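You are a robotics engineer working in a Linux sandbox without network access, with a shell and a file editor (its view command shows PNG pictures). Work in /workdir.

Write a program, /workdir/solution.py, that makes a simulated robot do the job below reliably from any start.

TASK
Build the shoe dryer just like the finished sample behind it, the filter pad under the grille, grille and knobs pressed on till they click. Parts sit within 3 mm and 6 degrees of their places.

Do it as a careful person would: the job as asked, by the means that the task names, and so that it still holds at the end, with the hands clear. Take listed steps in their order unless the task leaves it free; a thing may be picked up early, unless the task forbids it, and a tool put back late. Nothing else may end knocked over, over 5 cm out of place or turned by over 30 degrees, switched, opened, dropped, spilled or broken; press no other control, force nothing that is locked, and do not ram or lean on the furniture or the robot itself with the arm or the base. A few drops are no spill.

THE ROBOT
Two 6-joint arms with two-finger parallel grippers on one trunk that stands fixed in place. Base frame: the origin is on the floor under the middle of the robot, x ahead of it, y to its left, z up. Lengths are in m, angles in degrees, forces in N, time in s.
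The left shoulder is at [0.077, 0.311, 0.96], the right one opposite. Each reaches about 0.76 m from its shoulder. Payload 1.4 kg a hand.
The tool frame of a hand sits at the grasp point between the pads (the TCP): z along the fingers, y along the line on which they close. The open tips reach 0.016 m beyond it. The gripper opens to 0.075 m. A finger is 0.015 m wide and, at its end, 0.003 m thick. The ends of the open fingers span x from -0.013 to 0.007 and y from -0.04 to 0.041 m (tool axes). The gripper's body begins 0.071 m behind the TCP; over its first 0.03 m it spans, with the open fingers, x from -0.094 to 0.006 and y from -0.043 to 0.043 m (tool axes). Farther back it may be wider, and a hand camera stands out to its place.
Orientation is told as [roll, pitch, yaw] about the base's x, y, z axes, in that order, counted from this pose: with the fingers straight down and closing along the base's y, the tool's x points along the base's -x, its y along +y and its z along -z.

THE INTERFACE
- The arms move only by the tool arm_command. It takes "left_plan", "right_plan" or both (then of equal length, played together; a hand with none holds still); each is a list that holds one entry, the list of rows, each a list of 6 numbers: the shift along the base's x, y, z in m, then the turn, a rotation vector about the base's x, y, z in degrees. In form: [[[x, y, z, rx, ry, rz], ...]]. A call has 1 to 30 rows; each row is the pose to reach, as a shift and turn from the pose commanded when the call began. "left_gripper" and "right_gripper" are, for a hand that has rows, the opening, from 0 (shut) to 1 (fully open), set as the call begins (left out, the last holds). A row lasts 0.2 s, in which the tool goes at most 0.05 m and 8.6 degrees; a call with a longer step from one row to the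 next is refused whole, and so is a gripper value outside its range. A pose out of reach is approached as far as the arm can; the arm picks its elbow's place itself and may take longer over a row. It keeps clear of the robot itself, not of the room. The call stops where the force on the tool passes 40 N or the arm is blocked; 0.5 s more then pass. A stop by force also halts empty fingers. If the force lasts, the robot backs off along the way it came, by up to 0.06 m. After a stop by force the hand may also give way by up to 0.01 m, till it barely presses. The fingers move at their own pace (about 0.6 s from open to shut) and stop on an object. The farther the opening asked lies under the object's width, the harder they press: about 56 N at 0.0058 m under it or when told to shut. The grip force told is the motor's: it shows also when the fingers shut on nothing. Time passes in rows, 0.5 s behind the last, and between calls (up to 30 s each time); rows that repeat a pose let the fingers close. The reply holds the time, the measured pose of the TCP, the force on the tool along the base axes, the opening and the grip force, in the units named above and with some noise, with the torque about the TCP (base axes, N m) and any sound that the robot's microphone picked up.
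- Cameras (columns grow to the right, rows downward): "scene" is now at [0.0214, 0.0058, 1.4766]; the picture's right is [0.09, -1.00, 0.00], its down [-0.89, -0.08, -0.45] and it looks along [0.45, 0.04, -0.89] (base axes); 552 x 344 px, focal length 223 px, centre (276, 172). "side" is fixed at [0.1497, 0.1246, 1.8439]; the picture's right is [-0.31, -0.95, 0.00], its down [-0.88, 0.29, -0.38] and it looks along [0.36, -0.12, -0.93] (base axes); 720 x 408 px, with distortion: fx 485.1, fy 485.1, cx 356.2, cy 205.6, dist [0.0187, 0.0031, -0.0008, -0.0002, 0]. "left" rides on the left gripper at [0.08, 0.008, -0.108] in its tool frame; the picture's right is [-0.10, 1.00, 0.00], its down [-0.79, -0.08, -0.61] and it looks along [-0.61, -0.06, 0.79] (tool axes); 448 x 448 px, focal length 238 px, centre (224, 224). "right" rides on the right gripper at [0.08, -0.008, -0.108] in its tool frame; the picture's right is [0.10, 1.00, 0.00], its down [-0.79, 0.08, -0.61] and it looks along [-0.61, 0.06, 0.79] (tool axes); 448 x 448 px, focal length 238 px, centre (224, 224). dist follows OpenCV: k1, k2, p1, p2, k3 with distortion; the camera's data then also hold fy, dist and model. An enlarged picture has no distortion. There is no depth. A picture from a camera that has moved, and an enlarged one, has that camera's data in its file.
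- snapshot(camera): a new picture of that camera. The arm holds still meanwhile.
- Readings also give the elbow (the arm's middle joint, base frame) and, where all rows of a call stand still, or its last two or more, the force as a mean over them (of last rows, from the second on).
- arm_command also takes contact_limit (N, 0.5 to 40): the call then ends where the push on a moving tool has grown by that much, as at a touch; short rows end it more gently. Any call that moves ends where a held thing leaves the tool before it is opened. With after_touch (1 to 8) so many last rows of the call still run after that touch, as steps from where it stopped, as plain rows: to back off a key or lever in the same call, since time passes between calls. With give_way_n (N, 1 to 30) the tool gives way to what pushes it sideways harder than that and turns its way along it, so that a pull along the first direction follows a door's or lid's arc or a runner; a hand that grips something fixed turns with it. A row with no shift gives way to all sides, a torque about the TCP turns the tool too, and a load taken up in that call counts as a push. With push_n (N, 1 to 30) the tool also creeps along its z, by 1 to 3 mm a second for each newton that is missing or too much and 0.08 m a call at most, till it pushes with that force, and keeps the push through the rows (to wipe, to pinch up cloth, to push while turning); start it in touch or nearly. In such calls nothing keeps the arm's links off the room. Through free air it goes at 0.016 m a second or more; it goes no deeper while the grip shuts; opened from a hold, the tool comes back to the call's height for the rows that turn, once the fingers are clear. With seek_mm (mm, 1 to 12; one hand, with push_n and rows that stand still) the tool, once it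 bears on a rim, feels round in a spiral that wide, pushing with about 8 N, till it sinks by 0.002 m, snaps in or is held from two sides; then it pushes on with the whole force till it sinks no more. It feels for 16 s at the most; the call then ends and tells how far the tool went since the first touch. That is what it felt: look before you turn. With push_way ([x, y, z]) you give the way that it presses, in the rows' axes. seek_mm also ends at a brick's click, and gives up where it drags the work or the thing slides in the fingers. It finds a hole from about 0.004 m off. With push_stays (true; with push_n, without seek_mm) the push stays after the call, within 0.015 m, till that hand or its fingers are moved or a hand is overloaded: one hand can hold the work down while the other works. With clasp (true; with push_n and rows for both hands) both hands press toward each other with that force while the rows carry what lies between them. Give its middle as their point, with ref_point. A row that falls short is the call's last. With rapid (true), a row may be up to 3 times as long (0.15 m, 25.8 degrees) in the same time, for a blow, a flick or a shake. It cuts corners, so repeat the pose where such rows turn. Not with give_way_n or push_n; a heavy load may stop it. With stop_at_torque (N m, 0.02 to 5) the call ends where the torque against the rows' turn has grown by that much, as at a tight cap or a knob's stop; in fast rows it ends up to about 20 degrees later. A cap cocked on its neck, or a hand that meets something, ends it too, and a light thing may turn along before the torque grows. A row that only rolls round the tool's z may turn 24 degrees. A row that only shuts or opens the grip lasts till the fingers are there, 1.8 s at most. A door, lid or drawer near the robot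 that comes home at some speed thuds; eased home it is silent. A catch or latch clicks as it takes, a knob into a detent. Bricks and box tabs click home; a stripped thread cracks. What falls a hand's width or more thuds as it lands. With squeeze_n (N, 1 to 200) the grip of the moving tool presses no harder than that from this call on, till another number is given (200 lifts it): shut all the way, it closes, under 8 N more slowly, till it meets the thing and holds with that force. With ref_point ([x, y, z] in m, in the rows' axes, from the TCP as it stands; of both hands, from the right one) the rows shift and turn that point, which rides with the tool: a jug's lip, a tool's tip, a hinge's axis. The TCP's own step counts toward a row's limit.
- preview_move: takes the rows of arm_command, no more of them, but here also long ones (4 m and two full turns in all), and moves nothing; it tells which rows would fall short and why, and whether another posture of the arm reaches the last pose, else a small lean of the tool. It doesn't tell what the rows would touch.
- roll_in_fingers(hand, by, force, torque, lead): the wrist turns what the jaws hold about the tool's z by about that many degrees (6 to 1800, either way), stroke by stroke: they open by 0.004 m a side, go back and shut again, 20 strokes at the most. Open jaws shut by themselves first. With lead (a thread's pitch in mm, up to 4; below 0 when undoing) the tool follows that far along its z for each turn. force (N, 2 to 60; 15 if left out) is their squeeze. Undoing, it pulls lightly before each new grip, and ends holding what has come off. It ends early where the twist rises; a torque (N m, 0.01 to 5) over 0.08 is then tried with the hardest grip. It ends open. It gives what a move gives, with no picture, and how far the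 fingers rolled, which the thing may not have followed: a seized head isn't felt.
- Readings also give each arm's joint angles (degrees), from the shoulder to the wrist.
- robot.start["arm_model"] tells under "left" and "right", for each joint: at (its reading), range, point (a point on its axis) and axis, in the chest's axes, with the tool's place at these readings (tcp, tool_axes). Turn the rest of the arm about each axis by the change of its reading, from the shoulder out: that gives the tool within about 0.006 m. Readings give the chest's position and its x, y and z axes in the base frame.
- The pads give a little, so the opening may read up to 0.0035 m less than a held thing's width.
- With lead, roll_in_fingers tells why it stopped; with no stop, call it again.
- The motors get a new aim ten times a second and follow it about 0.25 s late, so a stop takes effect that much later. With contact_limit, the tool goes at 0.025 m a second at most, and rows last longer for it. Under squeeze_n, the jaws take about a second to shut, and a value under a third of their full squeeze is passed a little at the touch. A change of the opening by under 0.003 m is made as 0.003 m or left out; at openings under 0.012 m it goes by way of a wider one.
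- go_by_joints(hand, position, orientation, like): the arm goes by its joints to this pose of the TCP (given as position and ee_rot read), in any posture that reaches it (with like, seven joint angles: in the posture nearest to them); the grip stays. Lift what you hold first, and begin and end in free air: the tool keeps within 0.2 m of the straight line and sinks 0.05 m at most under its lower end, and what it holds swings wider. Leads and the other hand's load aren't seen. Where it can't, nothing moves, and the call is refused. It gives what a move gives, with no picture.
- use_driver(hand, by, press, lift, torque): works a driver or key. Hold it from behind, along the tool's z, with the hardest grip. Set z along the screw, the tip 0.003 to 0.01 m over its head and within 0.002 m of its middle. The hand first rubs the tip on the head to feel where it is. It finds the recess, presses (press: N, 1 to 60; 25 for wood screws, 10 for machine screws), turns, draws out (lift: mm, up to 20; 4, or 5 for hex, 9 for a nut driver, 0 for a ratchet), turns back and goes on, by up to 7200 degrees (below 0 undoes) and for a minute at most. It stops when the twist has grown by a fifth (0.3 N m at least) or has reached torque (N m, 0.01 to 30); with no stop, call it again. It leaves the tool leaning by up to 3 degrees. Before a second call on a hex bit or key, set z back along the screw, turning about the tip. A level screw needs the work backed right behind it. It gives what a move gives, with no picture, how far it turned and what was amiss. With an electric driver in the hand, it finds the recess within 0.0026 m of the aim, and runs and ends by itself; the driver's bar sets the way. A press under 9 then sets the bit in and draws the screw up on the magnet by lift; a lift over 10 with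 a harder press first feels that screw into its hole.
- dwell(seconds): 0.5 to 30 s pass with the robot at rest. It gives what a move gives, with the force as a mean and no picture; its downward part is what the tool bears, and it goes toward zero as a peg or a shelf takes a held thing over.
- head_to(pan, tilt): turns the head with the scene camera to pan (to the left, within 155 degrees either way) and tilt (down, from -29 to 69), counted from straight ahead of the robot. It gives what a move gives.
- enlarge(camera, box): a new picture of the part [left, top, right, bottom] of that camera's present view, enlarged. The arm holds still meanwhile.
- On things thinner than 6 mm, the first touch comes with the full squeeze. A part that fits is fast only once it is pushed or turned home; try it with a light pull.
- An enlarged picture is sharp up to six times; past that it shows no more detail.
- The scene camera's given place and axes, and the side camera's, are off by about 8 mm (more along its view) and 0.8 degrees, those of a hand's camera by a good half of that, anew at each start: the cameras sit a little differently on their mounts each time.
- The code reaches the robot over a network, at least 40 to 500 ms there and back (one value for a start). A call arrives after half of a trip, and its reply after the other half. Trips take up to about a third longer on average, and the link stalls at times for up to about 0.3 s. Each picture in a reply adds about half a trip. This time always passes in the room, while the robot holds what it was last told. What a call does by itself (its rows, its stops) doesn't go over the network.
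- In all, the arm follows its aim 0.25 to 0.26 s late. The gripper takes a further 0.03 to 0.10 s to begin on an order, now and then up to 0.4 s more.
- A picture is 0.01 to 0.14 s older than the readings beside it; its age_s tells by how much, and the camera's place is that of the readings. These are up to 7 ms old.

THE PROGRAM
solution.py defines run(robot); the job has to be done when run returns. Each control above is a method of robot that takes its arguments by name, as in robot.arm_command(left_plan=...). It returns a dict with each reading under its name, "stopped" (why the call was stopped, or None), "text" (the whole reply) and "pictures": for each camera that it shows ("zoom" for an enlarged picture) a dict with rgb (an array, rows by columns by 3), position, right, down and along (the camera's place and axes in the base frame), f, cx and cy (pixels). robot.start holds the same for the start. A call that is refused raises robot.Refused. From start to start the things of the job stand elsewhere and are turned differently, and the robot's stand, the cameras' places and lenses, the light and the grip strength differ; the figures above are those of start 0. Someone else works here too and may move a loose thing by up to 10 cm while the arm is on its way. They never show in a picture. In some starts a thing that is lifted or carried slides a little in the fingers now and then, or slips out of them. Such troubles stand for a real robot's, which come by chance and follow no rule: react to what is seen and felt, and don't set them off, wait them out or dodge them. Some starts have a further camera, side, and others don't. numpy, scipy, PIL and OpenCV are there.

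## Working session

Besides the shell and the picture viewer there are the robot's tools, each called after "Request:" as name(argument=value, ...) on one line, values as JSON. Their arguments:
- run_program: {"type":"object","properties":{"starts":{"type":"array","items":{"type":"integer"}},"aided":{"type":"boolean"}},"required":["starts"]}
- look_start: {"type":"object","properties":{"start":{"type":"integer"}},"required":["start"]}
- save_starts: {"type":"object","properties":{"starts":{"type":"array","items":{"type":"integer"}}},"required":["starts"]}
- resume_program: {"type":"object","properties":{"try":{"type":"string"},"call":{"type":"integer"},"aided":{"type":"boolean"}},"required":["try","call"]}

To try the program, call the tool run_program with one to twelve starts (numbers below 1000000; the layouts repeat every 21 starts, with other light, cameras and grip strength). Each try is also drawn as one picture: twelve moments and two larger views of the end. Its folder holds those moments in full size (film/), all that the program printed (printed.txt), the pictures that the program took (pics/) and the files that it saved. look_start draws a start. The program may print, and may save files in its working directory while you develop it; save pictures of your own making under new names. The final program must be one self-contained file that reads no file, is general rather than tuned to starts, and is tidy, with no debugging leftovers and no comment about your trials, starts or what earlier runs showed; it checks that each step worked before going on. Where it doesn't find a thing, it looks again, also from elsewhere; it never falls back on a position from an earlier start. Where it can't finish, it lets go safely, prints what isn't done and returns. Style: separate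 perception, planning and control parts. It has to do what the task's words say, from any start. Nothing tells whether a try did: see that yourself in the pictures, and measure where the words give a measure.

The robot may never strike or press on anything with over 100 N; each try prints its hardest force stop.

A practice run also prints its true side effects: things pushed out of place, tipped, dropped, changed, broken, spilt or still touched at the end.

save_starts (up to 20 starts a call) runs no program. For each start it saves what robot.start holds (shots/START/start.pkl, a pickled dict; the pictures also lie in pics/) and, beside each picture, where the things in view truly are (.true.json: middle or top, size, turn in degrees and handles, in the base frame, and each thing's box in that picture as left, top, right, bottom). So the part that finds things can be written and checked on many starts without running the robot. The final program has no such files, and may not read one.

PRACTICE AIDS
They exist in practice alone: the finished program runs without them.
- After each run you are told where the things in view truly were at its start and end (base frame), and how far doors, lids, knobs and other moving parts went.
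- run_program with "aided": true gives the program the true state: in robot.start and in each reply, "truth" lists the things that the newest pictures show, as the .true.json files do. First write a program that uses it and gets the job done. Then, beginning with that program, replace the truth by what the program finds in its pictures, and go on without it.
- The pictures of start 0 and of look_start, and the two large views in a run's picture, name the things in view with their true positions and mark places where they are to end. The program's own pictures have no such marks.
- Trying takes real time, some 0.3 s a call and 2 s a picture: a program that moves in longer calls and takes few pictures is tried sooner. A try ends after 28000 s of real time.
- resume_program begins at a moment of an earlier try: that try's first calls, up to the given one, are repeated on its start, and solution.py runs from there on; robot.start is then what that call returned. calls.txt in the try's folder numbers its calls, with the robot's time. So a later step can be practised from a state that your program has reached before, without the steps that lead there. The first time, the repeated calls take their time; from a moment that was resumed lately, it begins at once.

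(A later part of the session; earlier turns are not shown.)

Request:
run_program(starts=[406,407,408,409,410,411,412,413,414,415,416,417], aided=false)

```text
start 406: the program ran to its end; ended at 1155 s after 747 calls; force stops 0; side effects: none; picture: runs/059_start406/film.png
truly, at the start (base frame, m): long duct middle [0.678, 0.13, 0.807], turned 3.0 degrees; long duct middle [0.476, -0.239, 0.807], turned -57.0 degrees; short duct middle [0.5, -0.039, 0.787], turned -170.0 degrees; short duct middle [0.476, -0.587, 0.787], turned 136.0 degrees; shoe nozzle middle [0.646, -0.448, 0.763], turned -75.0 degrees; shoe nozzle middle [0.533, 0.125, 0.763], turned 63.0 degrees; mitten nozzle middle [0.409, -0.186, 0.769], turned -127.0 degrees; mitten nozzle middle [0.557, -0.465, 0.769], turned 88.0 degrees; filter pad middle [0.57, -0.395, 0.749], turned -121.0 degrees; cedar block middle [0.484, -0.31, 0.762], turned -50.0 degrees; filter grille middle [0.459, -0.118, 0.746], turned -1.0 degrees; heat knob middle [0.57, 0.061, 0.749], turned -97.0 degrees; timer knob middle [0.477, -0.518, 0.749], turned 89.0 degrees
truly, at the end (base frame, m): long duct middle [0.65, -0.089, 0.837], turned -90.0 degrees; long duct middle [0.65, -0.027, 0.837], turned -90.0 degrees; short duct middle [0.65, -0.213, 0.817], turned 90.0 degrees; short duct middle [0.65, -0.151, 0.817], turned 90.0 degrees; shoe nozzle middle [0.64, -0.026, 0.913], turned -90.0 degrees; shoe nozzle middle [0.64, -0.088, 0.913], turned -90.0 degrees; mitten nozzle middle [0.65, -0.151, 0.879], turned -90.0 degrees; mitten nozzle middle [0.65, -0.212, 0.879], turned 90.0 degrees; filter pad middle [0.588, -0.05, 0.779], turned -90.0 degrees; cedar block middle [0.588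, -0.12, 0.792], turned -89.0 degrees; filter grille middle [0.588, -0.05, 0.796], turned 90.0 degrees; heat knob middle [0.588, -0.168, 0.8], turned -159.0 degrees; timer knob middle [0.588, -0.218, 0.8], turned -116.0 degrees
The shoe dryer is built.

start 407: the program ran to its end; ended at 911 s after 643 calls; force stops 0; side effects: none; picture: runs/059_start407/film.png
truly, at the start (base frame, m): long duct middle [0.691, 0.027, 0.807], turned 70.0 degrees; long duct middle [0.563, -0.488, 0.807], turned 125.0 degrees; short duct middle [0.357, -0.282, 0.787], turned -119.0 degrees; short duct middle [0.602, -0.307, 0.787], turned -95.0 degrees; shoe nozzle middle [0.263, -0.284, 0.763], turned -107.0 degrees; shoe nozzle middle [0.491, 0.091, 0.763], turned -38.0 degrees; mitten nozzle middle [0.476, -0.021, 0.769], turned -32.0 degrees; mitten nozzle middle [0.352, -0.452, 0.769], turned 171.0 degrees; filter pad middle [0.325, -0.379, 0.749], turned -138.0 degrees; cedar block middle [0.492, -0.487, 0.762], turned -61.0 degrees; filter grille middle [0.346, -0.116, 0.746], turned 13.0 degrees; heat knob middle [0.35, -0.031, 0.749], turned 45.0 degrees; timer knob middle [0.294, -0.508, 0.749], turned -102.0 degrees; dryer base middle [0.47, -0.27, 0.771], turned -90.0 degrees
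truly, at the end (base frame, m): long duct middle [0.5, -0.239, 0.837], turned 90.0 degrees; long duct middle [0.5, -0.177, 0.837], turned 90.0 degrees; short duct middle [0.5, -0.301, 0.817], turned 90.0 degrees; short duct middle [0.5, -0.363, 0.817], turned -90.0 degrees; shoe nozzle middle [0.49, -0.239, 0.913], turned -90.0 degrees; shoe nozzle middle [0.49, -0.177, 0.913], turned -90.0 degrees; mitten nozzle middle [0.501, -0.363, 0.879], turned -90.0 degrees; mitten nozzle middle [0.5, -0.301, 0.879], turned -90.0 degrees; filter pad middle [0.438, -0.2, 0.779], turned -90.0 degrees; cedar block middle [0.439, -0.27, 0.792], turned -90.0 degrees; filter grille middle [0.438, -0.2, 0.796], turned 90.0 degrees; heat knob middle [0.438, -0.318, 0.8], turned -30.0 degrees; timer knob middle [0.438, -0.368, 0.8], turned -118.0 degrees; folded football shirt middle [0.425, 0.607, 0.791], turned -90.0 degrees; folded football shirt middle [0.42, 0.608, 0.771], turned -89.0 degrees; folded football shirt middle [0.419, 0.603, 0.75], turned -91.0 degrees
The shoe dryer is built.

start 408: the program ran to its end; ended at 963 s after 583 calls; force stops 0; side effects: none; picture: runs/059_start408/film.png
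truly, at the start (base frame, m): long duct middle [0.517, 0.505, 0.807], turned -90.0 degrees; long duct middle [0.633, 0.008, 0.807], turned 172.0 degrees; short duct middle [0.503, 0.346, 0.787], turned 96.0 degrees; short duct middle [0.336, -0.191, 0.787], turned 139.0 degrees; shoe nozzle middle [0.73, -0.105, 0.763], turned 175.0 degrees; shoe nozzle middle [0.361, 0.254, 0.763], turned -152.0 degrees; mitten nozzle middle [0.63, 0.075, 0.769], turned -67.0 degrees; mitten nozzle middle [0.373, -0.255, 0.769], turned 8.0 degrees; filter pad middle [0.375, -0.067, 0.749], turned 11.0 degrees; cedar block middle [0.503, -0.171, 0.762], turned -36.0 degrees; filter grille middle [0.344, 0.142, 0.746], turned -110.0 degrees; heat knob middle [0.378, 0.457, 0.749], turned 149.0 degrees; timer knob middle [0.314, -0.284, 0.749], turned 164.0 degrees; dryer base middle [0.52, 0.08, 0.771], turned -90.0 degrees
truly, at the end (base frame, m): long duct middle [0.55, 0.173, 0.837], turned -90.0 degrees; long duct middle [0.55, 0.111, 0.837], turned 91.0 degrees; short duct middle [0.55, 0.049, 0.817], turned 90.0 degrees; short duct middle [0.55, -0.013, 0.817], turned 90.0 degrees; shoe nozzle middle [0.54, 0.111, 0.913], turned -89.0 degrees; shoe nozzle middle [0.54, 0.173, 0.913], turned -90.0 degrees; mitten nozzle middle [0.551, -0.012, 0.879], turned -90.0 degrees; mitten nozzle middle [0.55, 0.049, 0.879], turned 89.0 degrees; filter pad middle [0.488, 0.149, 0.779], turned -90.0 degrees; cedar block middle [0.488, 0.08, 0.792], turned -90.0 degrees; filter grille middle [0.488, 0.15, 0.796], turned 90.0 degrees; heat knob middle [0.488, 0.032, 0.8], turned 134.0 degrees; timer knob middle [0.488, -0.018, 0.8], turned 178.0 degrees
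The shoe dryer is built.

start 409: the program ran to its end; ended at 1220 s after 675 calls; force stops 0; side effects: none; picture: runs/059_start409/film.png
truly, at the start (base frame, m): long duct middle [0.662, 0.019, 0.807], turned 154.0 degrees; long duct middle [0.593, -0.37, 0.807], turned -163.0 degrees; short duct middle [0.589, 0.384, 0.787], turned 41.0 degrees; short duct middle [0.458, -0.362, 0.787], turned -3.0 degrees; shoe nozzle middle [0.656, -0.163, 0.763], turned -21.0 degrees; shoe nozzle middle [0.556, 0.147, 0.763], turned 41.0 degrees; mitten nozzle middle [0.371, 0.307, 0.769], turned -141.0 degrees; mitten nozzle middle [0.636, -0.257, 0.769], turned -102.0 degrees; filter pad middle [0.358, -0.159, 0.749], turned 173.0 degrees; cedar block middle [0.466, -0.24, 0.762], turned -27.0 degrees; filter grille middle [0.465, 0.14, 0.746], turned -66.0 degrees; heat knob middle [0.349, 0.217, 0.749], turned -137.0 degrees; timer knob middle [0.384, -0.365, 0.749], turned 73.0 degrees; dryer base middle [0.52, -0.07, 0.771], turned -90.0 degrees
truly, at the end (base frame, m): long duct middle [0.55, -0.039, 0.837], turned 90.0 degrees; long duct middle [0.55, 0.023, 0.837], turned -90.0 degrees; short duct middle [0.55, -0.163, 0.817], turned -90.0 degrees; short duct middle [0.55, -0.101, 0.817], turned 90.0 degrees; shoe nozzle middle [0.54, 0.023, 0.913], turned -90.0 degrees; shoe nozzle middle [0.54, -0.038, 0.913], turned -90.0 degrees; mitten nozzle middle [0.551, -0.162, 0.879], turned -90.0 degrees; mitten nozzle middle [0.551, -0.1, 0.879], turned -90.0 degrees; filter pad middle [0.488, 0.0, 0.779], turned 90.0 degrees; cedar block middle [0.488, -0.07, 0.792], turned -90.0 degrees; filter grille middle [0.488, 0.0, 0.796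], turned -90.0 degrees; heat knob middle [0.488, -0.118, 0.8], turned 87.0 degrees; timer knob middle [0.488, -0.168, 0.8], turned -79.0 degrees
Setback: the filter pad doesn't sit right.
The shoe dryer is built.

start 410: the program ran to its end; ended at 1201 s after 746 calls; force stops 0; side effects: none; picture: runs/059_start410/film.png
truly, at the start (base frame, m): long duct middle [0.399, 0.288, 0.807], turned 51.0 degrees; long duct middle [0.594, -0.309, 0.807], turned 119.0 degrees; short duct middle [0.663, 0.107, 0.787], turned 97.0 degrees; short duct middle [0.432, -0.426, 0.787], turned 115.0 degrees; shoe nozzle middle [0.47, -0.249, 0.763], turned 164.0 degrees; shoe nozzle middle [0.631, 0.387, 0.763], turned -30.0 degrees; mitten nozzle middle [0.468, 0.33, 0.769], turned -19.0 degrees; mitten nozzle middle [0.697, -0.299, 0.769], turned -15.0 degrees; filter pad middle [0.429, -0.128, 0.749], turned -83.0 degrees; cedar block middle [0.717, -0.08, 0.762], turned 86.0 degrees; filter grille middle [0.4, 0.086, 0.746], turned -94.0 degrees; heat knob middle [0.491, 0.147, 0.749], turned -52.0 degrees; timer knob middle [0.414, -0.303, 0.749], turned -92.0 degrees; dryer base middle [0.57, -0.02, 0.771], turned -90.0 degrees
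truly, at the end (base frame, m): long duct middle [0.6, 0.073, 0.837], turned 90.0 degrees; long duct middle [0.6, 0.011, 0.837], turned 90.0 degrees; short duct middle [0.6, -0.113, 0.817], turned 90.0 degrees; short duct middle [0.6, -0.051, 0.817], turned 90.0 degrees; shoe nozzle middle [0.59, 0.011, 0.913], turned -91.0 degrees; shoe nozzle middle [0.59, 0.072, 0.913], turned -90.0 degrees; mitten nozzle middle [0.6, -0.051, 0.879], turned -90.0 degrees; mitten nozzle middle [0.601, -0.112, 0.879], turned -90.0 degrees; filter pad middle [0.538, 0.05, 0.779], turned -90.0 degrees; cedar block middle [0.538, -0.02, 0.792], turned 90.0 degrees; filter grille middle [0.538, 0.05, 0.796], turned 90.0 degrees; heat knob middle [0.538, -0.068, 0.8], turned -95.0 degrees; timer knob middle [0.538, -0.118, 0.8], turned 55.0 degrees
Setback: the filter pad isn't where it was.
Setback: the filter pad has shifted too far in the fingers.
The shoe dryer is built.

start 411: the program ran to its end; ended at 1056 s after 680 calls; force stops 0; side effects: none; picture: runs/059_start411/film.png
truly, at the start (base frame, m): long duct middle [0.468, 0.264, 0.807], turned 179.0 degrees; long duct middle [0.692, -0.334, 0.807], turned -168.0 degrees; short duct middle [0.589, 0.246, 0.787], turned -45.0 degrees; short duct middle [0.553, -0.336, 0.787], turned -11.0 degrees; shoe nozzle middle [0.419, -0.167, 0.763], turned -55.0 degrees; shoe nozzle middle [0.499, -0.021, 0.763], turned -49.0 degrees; mitten nozzle middle [0.736, 0.128, 0.769], turned -46.0 degrees; mitten nozzle middle [0.514, -0.542, 0.769], turned 108.0 degrees; filter pad middle [0.501, -0.119, 0.749], turned -67.0 degrees; cedar block middle [0.492, -0.31, 0.762], turned 98.0 degrees; filter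 grille middle [0.604, 0.092, 0.746], turned 97.0 degrees; heat knob middle [0.456, 0.157, 0.749], turned -67.0 degrees; timer knob middle [0.448, -0.422, 0.749], turned -70.0 degrees
truly, at the end (base frame, m): long duct middle [0.65, -0.027, 0.837], turned 90.0 degrees; long duct middle [0.65, -0.089, 0.837], turned -90.0 degrees; short duct middle [0.65, -0.213, 0.817], turned -90.0 degrees; short duct middle [0.65, -0.151, 0.817], turned 90.0 degrees; shoe nozzle middle [0.639, -0.026, 0.913], turned -90.0 degrees; shoe nozzle middle [0.64, -0.088, 0.913], turned -90.0 degrees; mitten nozzle middle [0.65, -0.213, 0.879], turned -91.0 degrees; mitten nozzle middle [0.65, -0.15, 0.879], turned 90.0 degrees; filter pad middle [0.587, -0.05, 0.779], turned -90.0 degrees; cedar block middle [0.588, -0.12, 0.792], turned 90.0 degrees; filter grille middle [0.588, -0.05, 0.796], turned 90.0 degrees; heat knob middle [0.588, -0.168, 0.8], turned -158.0 degrees; timer knob middle [0.588, -0.218, 0.8], turned -44.0 degrees
The shoe dryer is built.

start 412: the program ran to its end; ended at 1061 s after 685 calls; force stops 0; side effects: none; picture: runs/059_start412/film.png
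truly, at the start (base frame, m): long duct middle [0.529, 0.009, 0.807], turned 86.0 degrees; long duct middle [0.668, -0.505, 0.807], turned -130.0 degrees; short duct middle [0.395, -0.241, 0.787], turned 11.0 degrees; short duct middle [0.547, -0.36, 0.787], turned 87.0 degrees; shoe nozzle middle [0.396, -0.43, 0.763], turned -155.0 degrees; shoe nozzle middle [0.666, 0.034, 0.763], turned -41.0 degrees; mitten nozzle middle [0.502, 0.115, 0.769], turned 59.0 degrees; mitten nozzle middle [0.454, -0.183, 0.769], turned -21.0 degrees; filter pad middle [0.449, -0.326, 0.749], turned 37.0 degrees; cedar block middle [0.714, -0.325, 0.762], turned -85.0 degrees; filter grille middle [0.411, -0.1, 0.746], turned 122.0 degrees; heat knob middle [0.395, 0.037, 0.749], turned -158.0 degrees; timer knob middle [0.508, -0.418, 0.749], turned -86.0 degrees; dryer base middle [0.57, -0.17, 0.771], turned -90.0 degrees
truly, at the end (base frame, m): long duct middle [0.6, -0.077, 0.837], turned 90.0 degrees; long duct middle [0.6, -0.139, 0.837], turned -90.0 degrees; short duct middle [0.6, -0.201, 0.817], turned 90.0 degrees; short duct middle [0.6, -0.263, 0.817], turned 90.0 degrees; shoe nozzle middle [0.59, -0.076, 0.913], turned -90.0 degrees; shoe nozzle middle [0.59, -0.139, 0.913], turned -90.0 degrees; mitten nozzle middle [0.601, -0.262, 0.879], turned 91.0 degrees; mitten nozzle middle [0.601, -0.2, 0.879], turned -90.0 degrees; filter pad middle [0.538, -0.1, 0.779], turned -90.0 degrees; cedar block middle [0.538, -0.17, 0.792], turned -90.0 degrees; filter grille middle [0.538, -0.1, 0.796], turned -90.0 degrees; heat knob middle [0.538, -0.218, 0.8], turned 8.0 degrees; timer knob middle [0.538, -0.268, 0.8], turned 110.0 degrees
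Setback: the cedar block has shifted too far in the fingers.
Setback: the shoe nozzle isn't where it was.
The shoe dryer is built.

start 413: the program ran to its end; ended at 1435 s after 676 calls; force stops 0; side effects: none; picture: runs/059_start413/film.png
truly, at the start (base frame, m): long duct middle [0.534, 0.258, 0.807], turned 27.0 degrees; long duct middle [0.492, -0.115, 0.807], turned -114.0 degrees; short duct middle [0.756, 0.151, 0.787], turned -85.0 degrees; short duct middle [0.47, -0.047, 0.787], turned 48.0 degrees; shoe nozzle middle [0.783, -0.239, 0.763], turned -56.0 degrees; shoe nozzle middle [0.563, 0.149, 0.763], turned -175.0 degrees; mitten nozzle middle [0.578, 0.38, 0.769], turned 163.0 degrees; mitten nozzle middle [0.693, -0.255, 0.769], turned -91.0 degrees; filter pad middle [0.47, -0.193, 0.749], turned 143.0 degrees; cedar block middle [0.544, -0.346, 0.762], turned 106.0 degrees; filter grille middle [0.461, 0.044, 0.746], turned -21.0 degrees; heat knob middle [0.519, 0.329, 0.749], turned 29.0 degrees; timer knob middle [0.533, -0.419, 0.749], turned -145.0 degrees
truly, at the end (base frame, m): long duct middle [0.65, 0.073, 0.837], turned 90.0 degrees; long duct middle [0.65, 0.011, 0.837], turned -90.0 degrees; short duct middle [0.65, -0.113, 0.817], turned 90.0 degrees; short duct middle [0.65, -0.051, 0.817], turned 90.0 degrees; shoe nozzle middle [0.64, 0.011, 0.913], turned -90.0 degrees; shoe nozzle middle [0.64, 0.073, 0.913], turned -90.0 degrees; mitten nozzle middle [0.65, -0.05, 0.879], turned 90.0 degrees; mitten nozzle middle [0.651, -0.112, 0.879], turned -90.0 degrees; filter pad middle [0.588, 0.05, 0.779], turned 90.0 degrees; cedar block middle [0.588, -0.02, 0.792], turned 90.0 degrees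; filter grille middle [0.588, 0.05, 0.796], turned 90.0 degrees; heat knob middle [0.588, -0.068, 0.8], turned 31.0 degrees; timer knob middle [0.588, -0.118, 0.8], turned -114.0 degrees
The shoe dryer is built.

start 414: the program ran to its end; ended at 872 s after 571 calls; force stops 0; side effects: none; picture: runs/059_start414/film.png
truly, at the start (base frame, m): long duct middle [0.631, 0.383, 0.807], turned -52.0 degrees; long duct middle [0.561, -0.24, 0.807], turned -28.0 degrees; short duct middle [0.672, 0.113, 0.787], turned 39.0 degrees; short duct middle [0.675, -0.197, 0.787], turned -27.0 degrees; shoe nozzle middle [0.476, -0.346, 0.763], turned -78.0 degrees; shoe nozzle middle [0.492, 0.373, 0.763], turned 20.0 degrees; mitten nozzle middle [0.522, 0.152, 0.769], turned -141.0 degrees; mitten nozzle middle [0.569, -0.392, 0.769], turned 144.0 degrees; filter pad middle [0.392, -0.036, 0.749], turned -123.0 degrees; cedar block middle [0.456, -0.227, 0.762], turned -14.0 degrees; filter grille middle [0.367, 0.069, 0.746], turned -170.0 degrees; heat knob middle [0.478, 0.24, 0.749], turned 95.0 degrees; timer knob middle [0.375, -0.335, 0.749], turned 60.0 degrees
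truly, at the end (base frame, m): long duct middle [0.55, 0.073, 0.837], turned -90.0 degrees; long duct middle [0.55, 0.011, 0.837], turned -90.0 degrees; short duct middle [0.55, -0.113, 0.817], turned 90.0 degrees; short duct middle [0.55, -0.051, 0.817], turned -90.0 degrees; shoe nozzle middle [0.54, 0.073, 0.913], turned -90.0 degrees; shoe nozzle middle [0.54, 0.011, 0.913], turned -90.0 degrees; mitten nozzle middle [0.55, -0.113, 0.879], turned -90.0 degrees; mitten nozzle middle [0.551, -0.05, 0.879], turned 90.0 degrees; filter pad middle [0.488, 0.049, 0.779], turned -90.0 degrees; cedar block middle [0.488, -0.02, 0.792], turned -90.0 degrees; filter grille middle [0.488, 0.05, 0.796], turned 90.0 degrees; heat knob middle [0.488, -0.068, 0.8], turned 50.0 degrees; timer knob middle [0.488, -0.118, 0.8], turned -1.0 degrees
Setback: the filter pad doesn't sit right.
The shoe dryer is built.

start 415: the program ran to its end; ended at 1090 s after 684 calls; force stops 0; side effects: none; picture: runs/059_start415/film.png
truly, at the start (base frame, m): long duct middle [0.549, 0.128, 0.807], turned 30.0 degrees; long duct middle [0.639, -0.51, 0.807], turned -121.0 degrees; short duct middle [0.453, 0.276, 0.787], turned -87.0 degrees; short duct middle [0.351, -0.107, 0.787], turned 172.0 degrees; shoe nozzle middle [0.316, -0.26, 0.763], turned -123.0 degrees; shoe nozzle middle [0.595, 0.278, 0.763], turned -150.0 degrees; mitten nozzle middle [0.481, 0.187, 0.769], turned 155.0 degrees; mitten nozzle middle [0.541, -0.44, 0.769], turned 151.0 degrees; filter pad middle [0.451, -0.349, 0.749], turned 43.0 degrees; cedar block middle [0.374, -0.168, 0.762], turned -61.0 degrees; filter grille middle [0.379, 0.025, 0.746], turned 166.0 degrees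; heat knob middle [0.393, 0.108, 0.749], turned 42.0 degrees; timer knob middle [0.408, -0.467, 0.749], turned 104.0 degrees; dryer base middle [0.52, -0.12, 0.771], turned -90.0 degrees; folded football shirt middle [0.475, 0.757, 0.791], turned -90.0 degrees; folded football shirt middle [0.47, 0.758, 0.771], turned -89.0 degrees
truly, at the end (base frame, m): long duct middle [0.55, -0.027, 0.837], turned 90.0 degrees; long duct middle [0.55, -0.089, 0.837], turned -90.0 degrees; short duct middle [0.55, -0.213, 0.817], turned -90.0 degrees; short duct middle [0.55, -0.151, 0.817], turned 90.0 degrees; shoe nozzle middle [0.54, -0.089, 0.913], turned -90.0 degrees; shoe nozzle middle [0.54, -0.027, 0.913], turned -90.0 degrees; mitten nozzle middle [0.55, -0.213, 0.879], turned 90.0 degrees; mitten nozzle middle [0.551, -0.151, 0.879], turned 91.0 degrees; filter pad middle [0.488, -0.05, 0.779], turned 90.0 degrees; cedar block middle [0.489, -0.12, 0.792], turned 90.0 degrees; filter grille middle [0.488, -0.05, 0.796], turned -90.0 degrees; heat knob middle [0.488, -0.168, 0.8], turned -107.0 degrees; timer knob middle [0.488, -0.218, 0.8], turned 105.0 degrees
Setback: the filter pad doesn't sit right.
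Setback: the filter grille isn't where it was.
The shoe dryer is built.

start 416: the program ran to its end; ended at 1176 s after 784 calls; force stops 0; side effects: none; picture: runs/059_start416/film.png
truly, at the start (base frame, m): long duct middle [0.612, 0.058, 0.807], turned -87.0 degrees; long duct middle [0.615, -0.287, 0.807], turned -121.0 degrees; short duct middle [0.53, 0.336, 0.787], turned 65.0 degrees; short duct middle [0.469, -0.186, 0.787], turned -25.0 degrees; shoe nozzle middle [0.542, -0.217, 0.763], turned 120.0 degrees; shoe nozzle middle [0.457, 0.324, 0.763], turned 143.0 degrees; mitten nozzle middle [0.634, 0.265, 0.769], turned -123.0 degrees; mitten nozzle middle [0.518, -0.29, 0.769], turned -162.0 degrees; filter pad middle [0.412, -0.068, 0.749], turned -62.0 degrees; cedar block middle [0.548, -0.083, 0.762], turned 93.0 degrees; filter grille middle [0.394, 0.168, 0.746], turned 62.0 degrees; heat knob middle [0.37, 0.307, 0.749], turned -97.0 degrees; timer knob middle [0.36, -0.146, 0.749], turned -156.0 degrees; dryer base middle [0.52, 0.08, 0.771], turned -90.0 degrees
truly, at the end (base frame, m): long duct middle [0.55, 0.173, 0.837], turned -90.0 degrees; long duct middle [0.55, 0.111, 0.837], turned -90.0 degrees; short duct middle [0.55, 0.049, 0.817], turned 90.0 degrees; short duct middle [0.55, -0.013, 0.817], turned -90.0 degrees; shoe nozzle middle [0.54, 0.111, 0.913], turned -90.0 degrees; shoe nozzle middle [0.54, 0.173, 0.913], turned -90.0 degrees; mitten nozzle middle [0.551, 0.048, 0.879], turned -90.0 degrees; mitten nozzle middle [0.55, -0.012, 0.879], turned -89.0 degrees; filter pad middle [0.488, 0.15, 0.779], turned 90.0 degrees; cedar block middle [0.488, 0.08, 0.792], turned 90.0 degrees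; filter grille middle [0.488, 0.15, 0.796], turned 90.0 degrees; heat knob middle [0.488, 0.032, 0.8], turned -143.0 degrees; timer knob middle [0.488, -0.018, 0.8], turned -141.0 degrees
Setback: the filter pad has shifted too far in the fingers.
Setback: the filter pad doesn't go home.
The shoe dryer is built.

start 417: the program ran to its end; ended at 1105 s after 656 calls; force stops 0; side effects: none; picture: runs/059_start417/film.png
truly, at the start (base frame, m): long duct middle [0.632, 0.155, 0.807], turned 64.0 degrees; long duct middle [0.601, -0.333, 0.807], turned 10.0 degrees; short duct middle [0.484, 0.102, 0.787], turned 101.0 degrees; short duct middle [0.676, -0.176, 0.787], turned 137.0 degrees; shoe nozzle middle [0.33, -0.204, 0.763], turned -125.0 degrees; shoe nozzle middle [0.558, 0.173, 0.763], turned 95.0 degrees; mitten nozzle middle [0.676, 0.217, 0.769], turned 15.0 degrees; mitten nozzle middle [0.398, -0.143, 0.769], turned 80.0 degrees; filter pad middle [0.354, -0.295, 0.749], turned -132.0 degrees; cedar block middle [0.505, -0.563, 0.762], turned 139.0 degrees; filter grille middle [0.354, 0.019, 0.746], turned 139.0 degrees; heat knob middle [0.434, 0.086, 0.749], turned 178.0 degrees; timer knob middle [0.431, -0.389, 0.749], turned 68.0 degrees; dryer base middle [0.52, -0.12, 0.771], turned -90.0 degrees; folded football shirt middle [0.475, 0.757, 0.791], turned -90.0 degrees; folded football shirt middle [0.47, 0.758, 0.771], turned -89.0 degrees
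truly, at the end (base frame, m): long duct middle [0.55, -0.027, 0.837], turned -90.0 degrees; long duct middle [0.55, -0.089, 0.837], turned 90.0 degrees; short duct middle [0.55, -0.151, 0.817], turned 91.0 degrees; short duct middle [0.55, -0.213, 0.817], turned 90.0 degrees; shoe nozzle middle [0.54, -0.027, 0.913], turned -90.0 degrees; shoe nozzle middle [0.54, -0.088, 0.913], turned -90.0 degrees; mitten nozzle middle [0.55, -0.212, 0.879], turned -90.0 degrees; mitten nozzle middle [0.551, -0.151, 0.879], turned 91.0 degrees; filter pad middle [0.488, -0.05, 0.779], turned -90.0 degrees; cedar block middle [0.488, -0.12, 0.792], turned -90.0 degrees; filter grille middle [0.488, -0.05, 0.796], turned -90.0 degrees; heat knob middle [0.488, -0.168, 0.8], turned 89.0 degrees; timer knob middle [0.488, -0.218, 0.8], turned -21.0 degrees
Setback: the shoe nozzle isn't where it was.
The shoe dryer is built.
```

```bash
cd /workdir && cmp solution.py runs/059_start417/solution.py && cmp solution.py runs/054_start212/solution.py && echo "same program as in all 36 tries"; cat runs/05[459]_*/printed.txt | sort | uniq -c | sort -rn; echo "tries with a setback: $(grep -l Setback runs/05[459]_*/printed.txt | wc -l)"; echo "with a shift in the fingers: $(grep -l 'shifted too far' runs/05[459]_*/printed.txt | wc -l)"; echo "lost from fingers: $(grep -l 'left the fingers' runs/05[459]_*/printed.txt | wc -l)"
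```

```text
same program as in all 36 tries
     35 The shoe dryer is built.
      5 Setback: the shoe nozzle isn't where it was.
      5 Setback: the filter pad has shifted too far in the fingers.
      4 Setback: the filter pad doesn't sit right.
      3 Setback: the filter pad isn't where it was.
      1 Setback: the shoe nozzle has shifted too far in the fingers.
      1 Setback: the filter pad doesn't go home.
      1 Setback: the filter grille isn't where it was.
      1 Setback: the cedar block has shifted too far in the fingers.
      1 Not done: shoe nozzle.
tries with a setback: 14
with a shift in the fingers: 6
lost from fingers: 0
```

View /workdir/runs/059_start416/film.png

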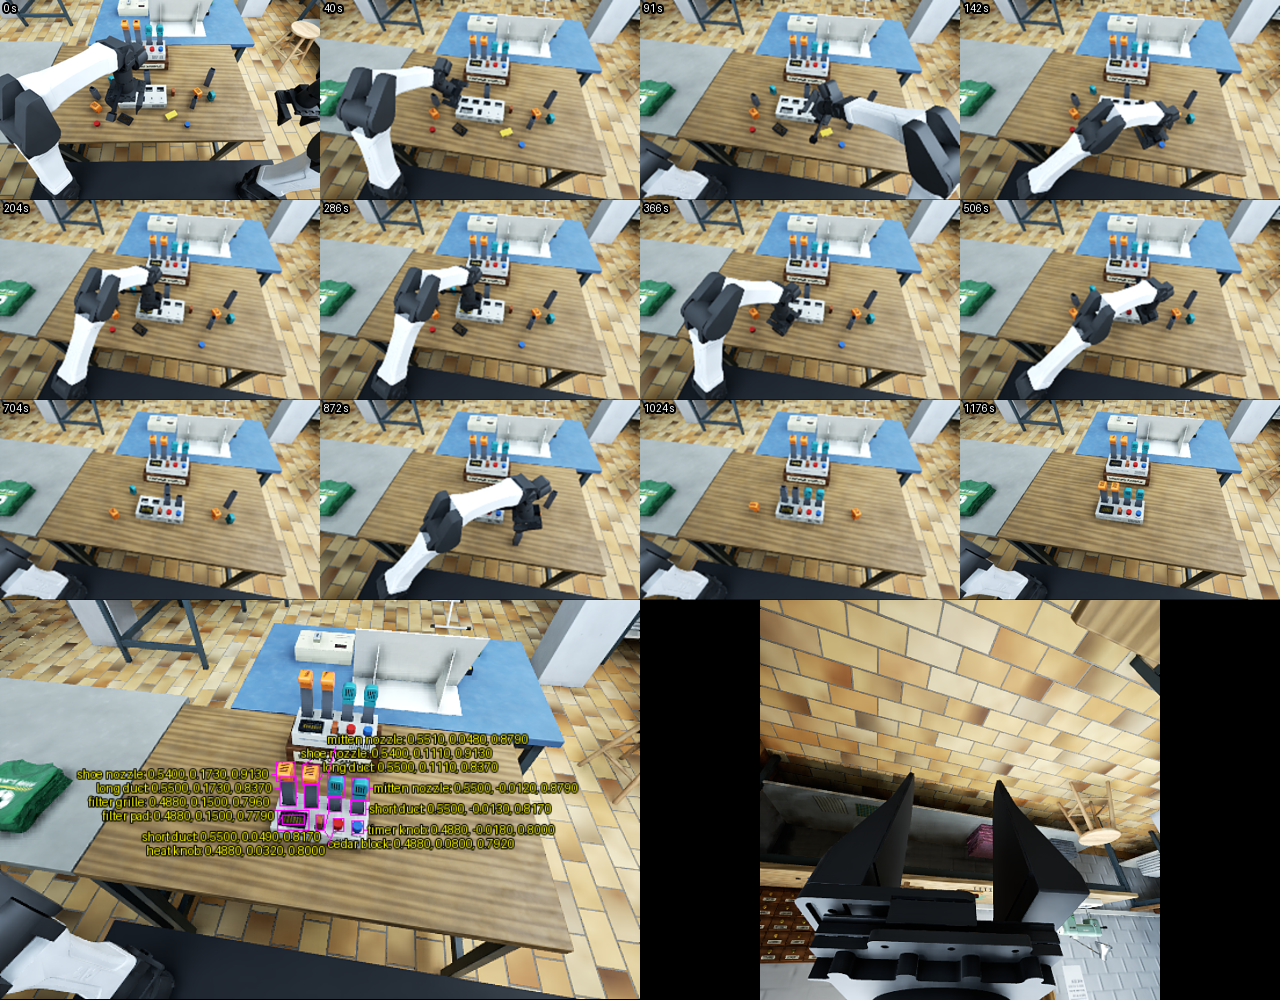

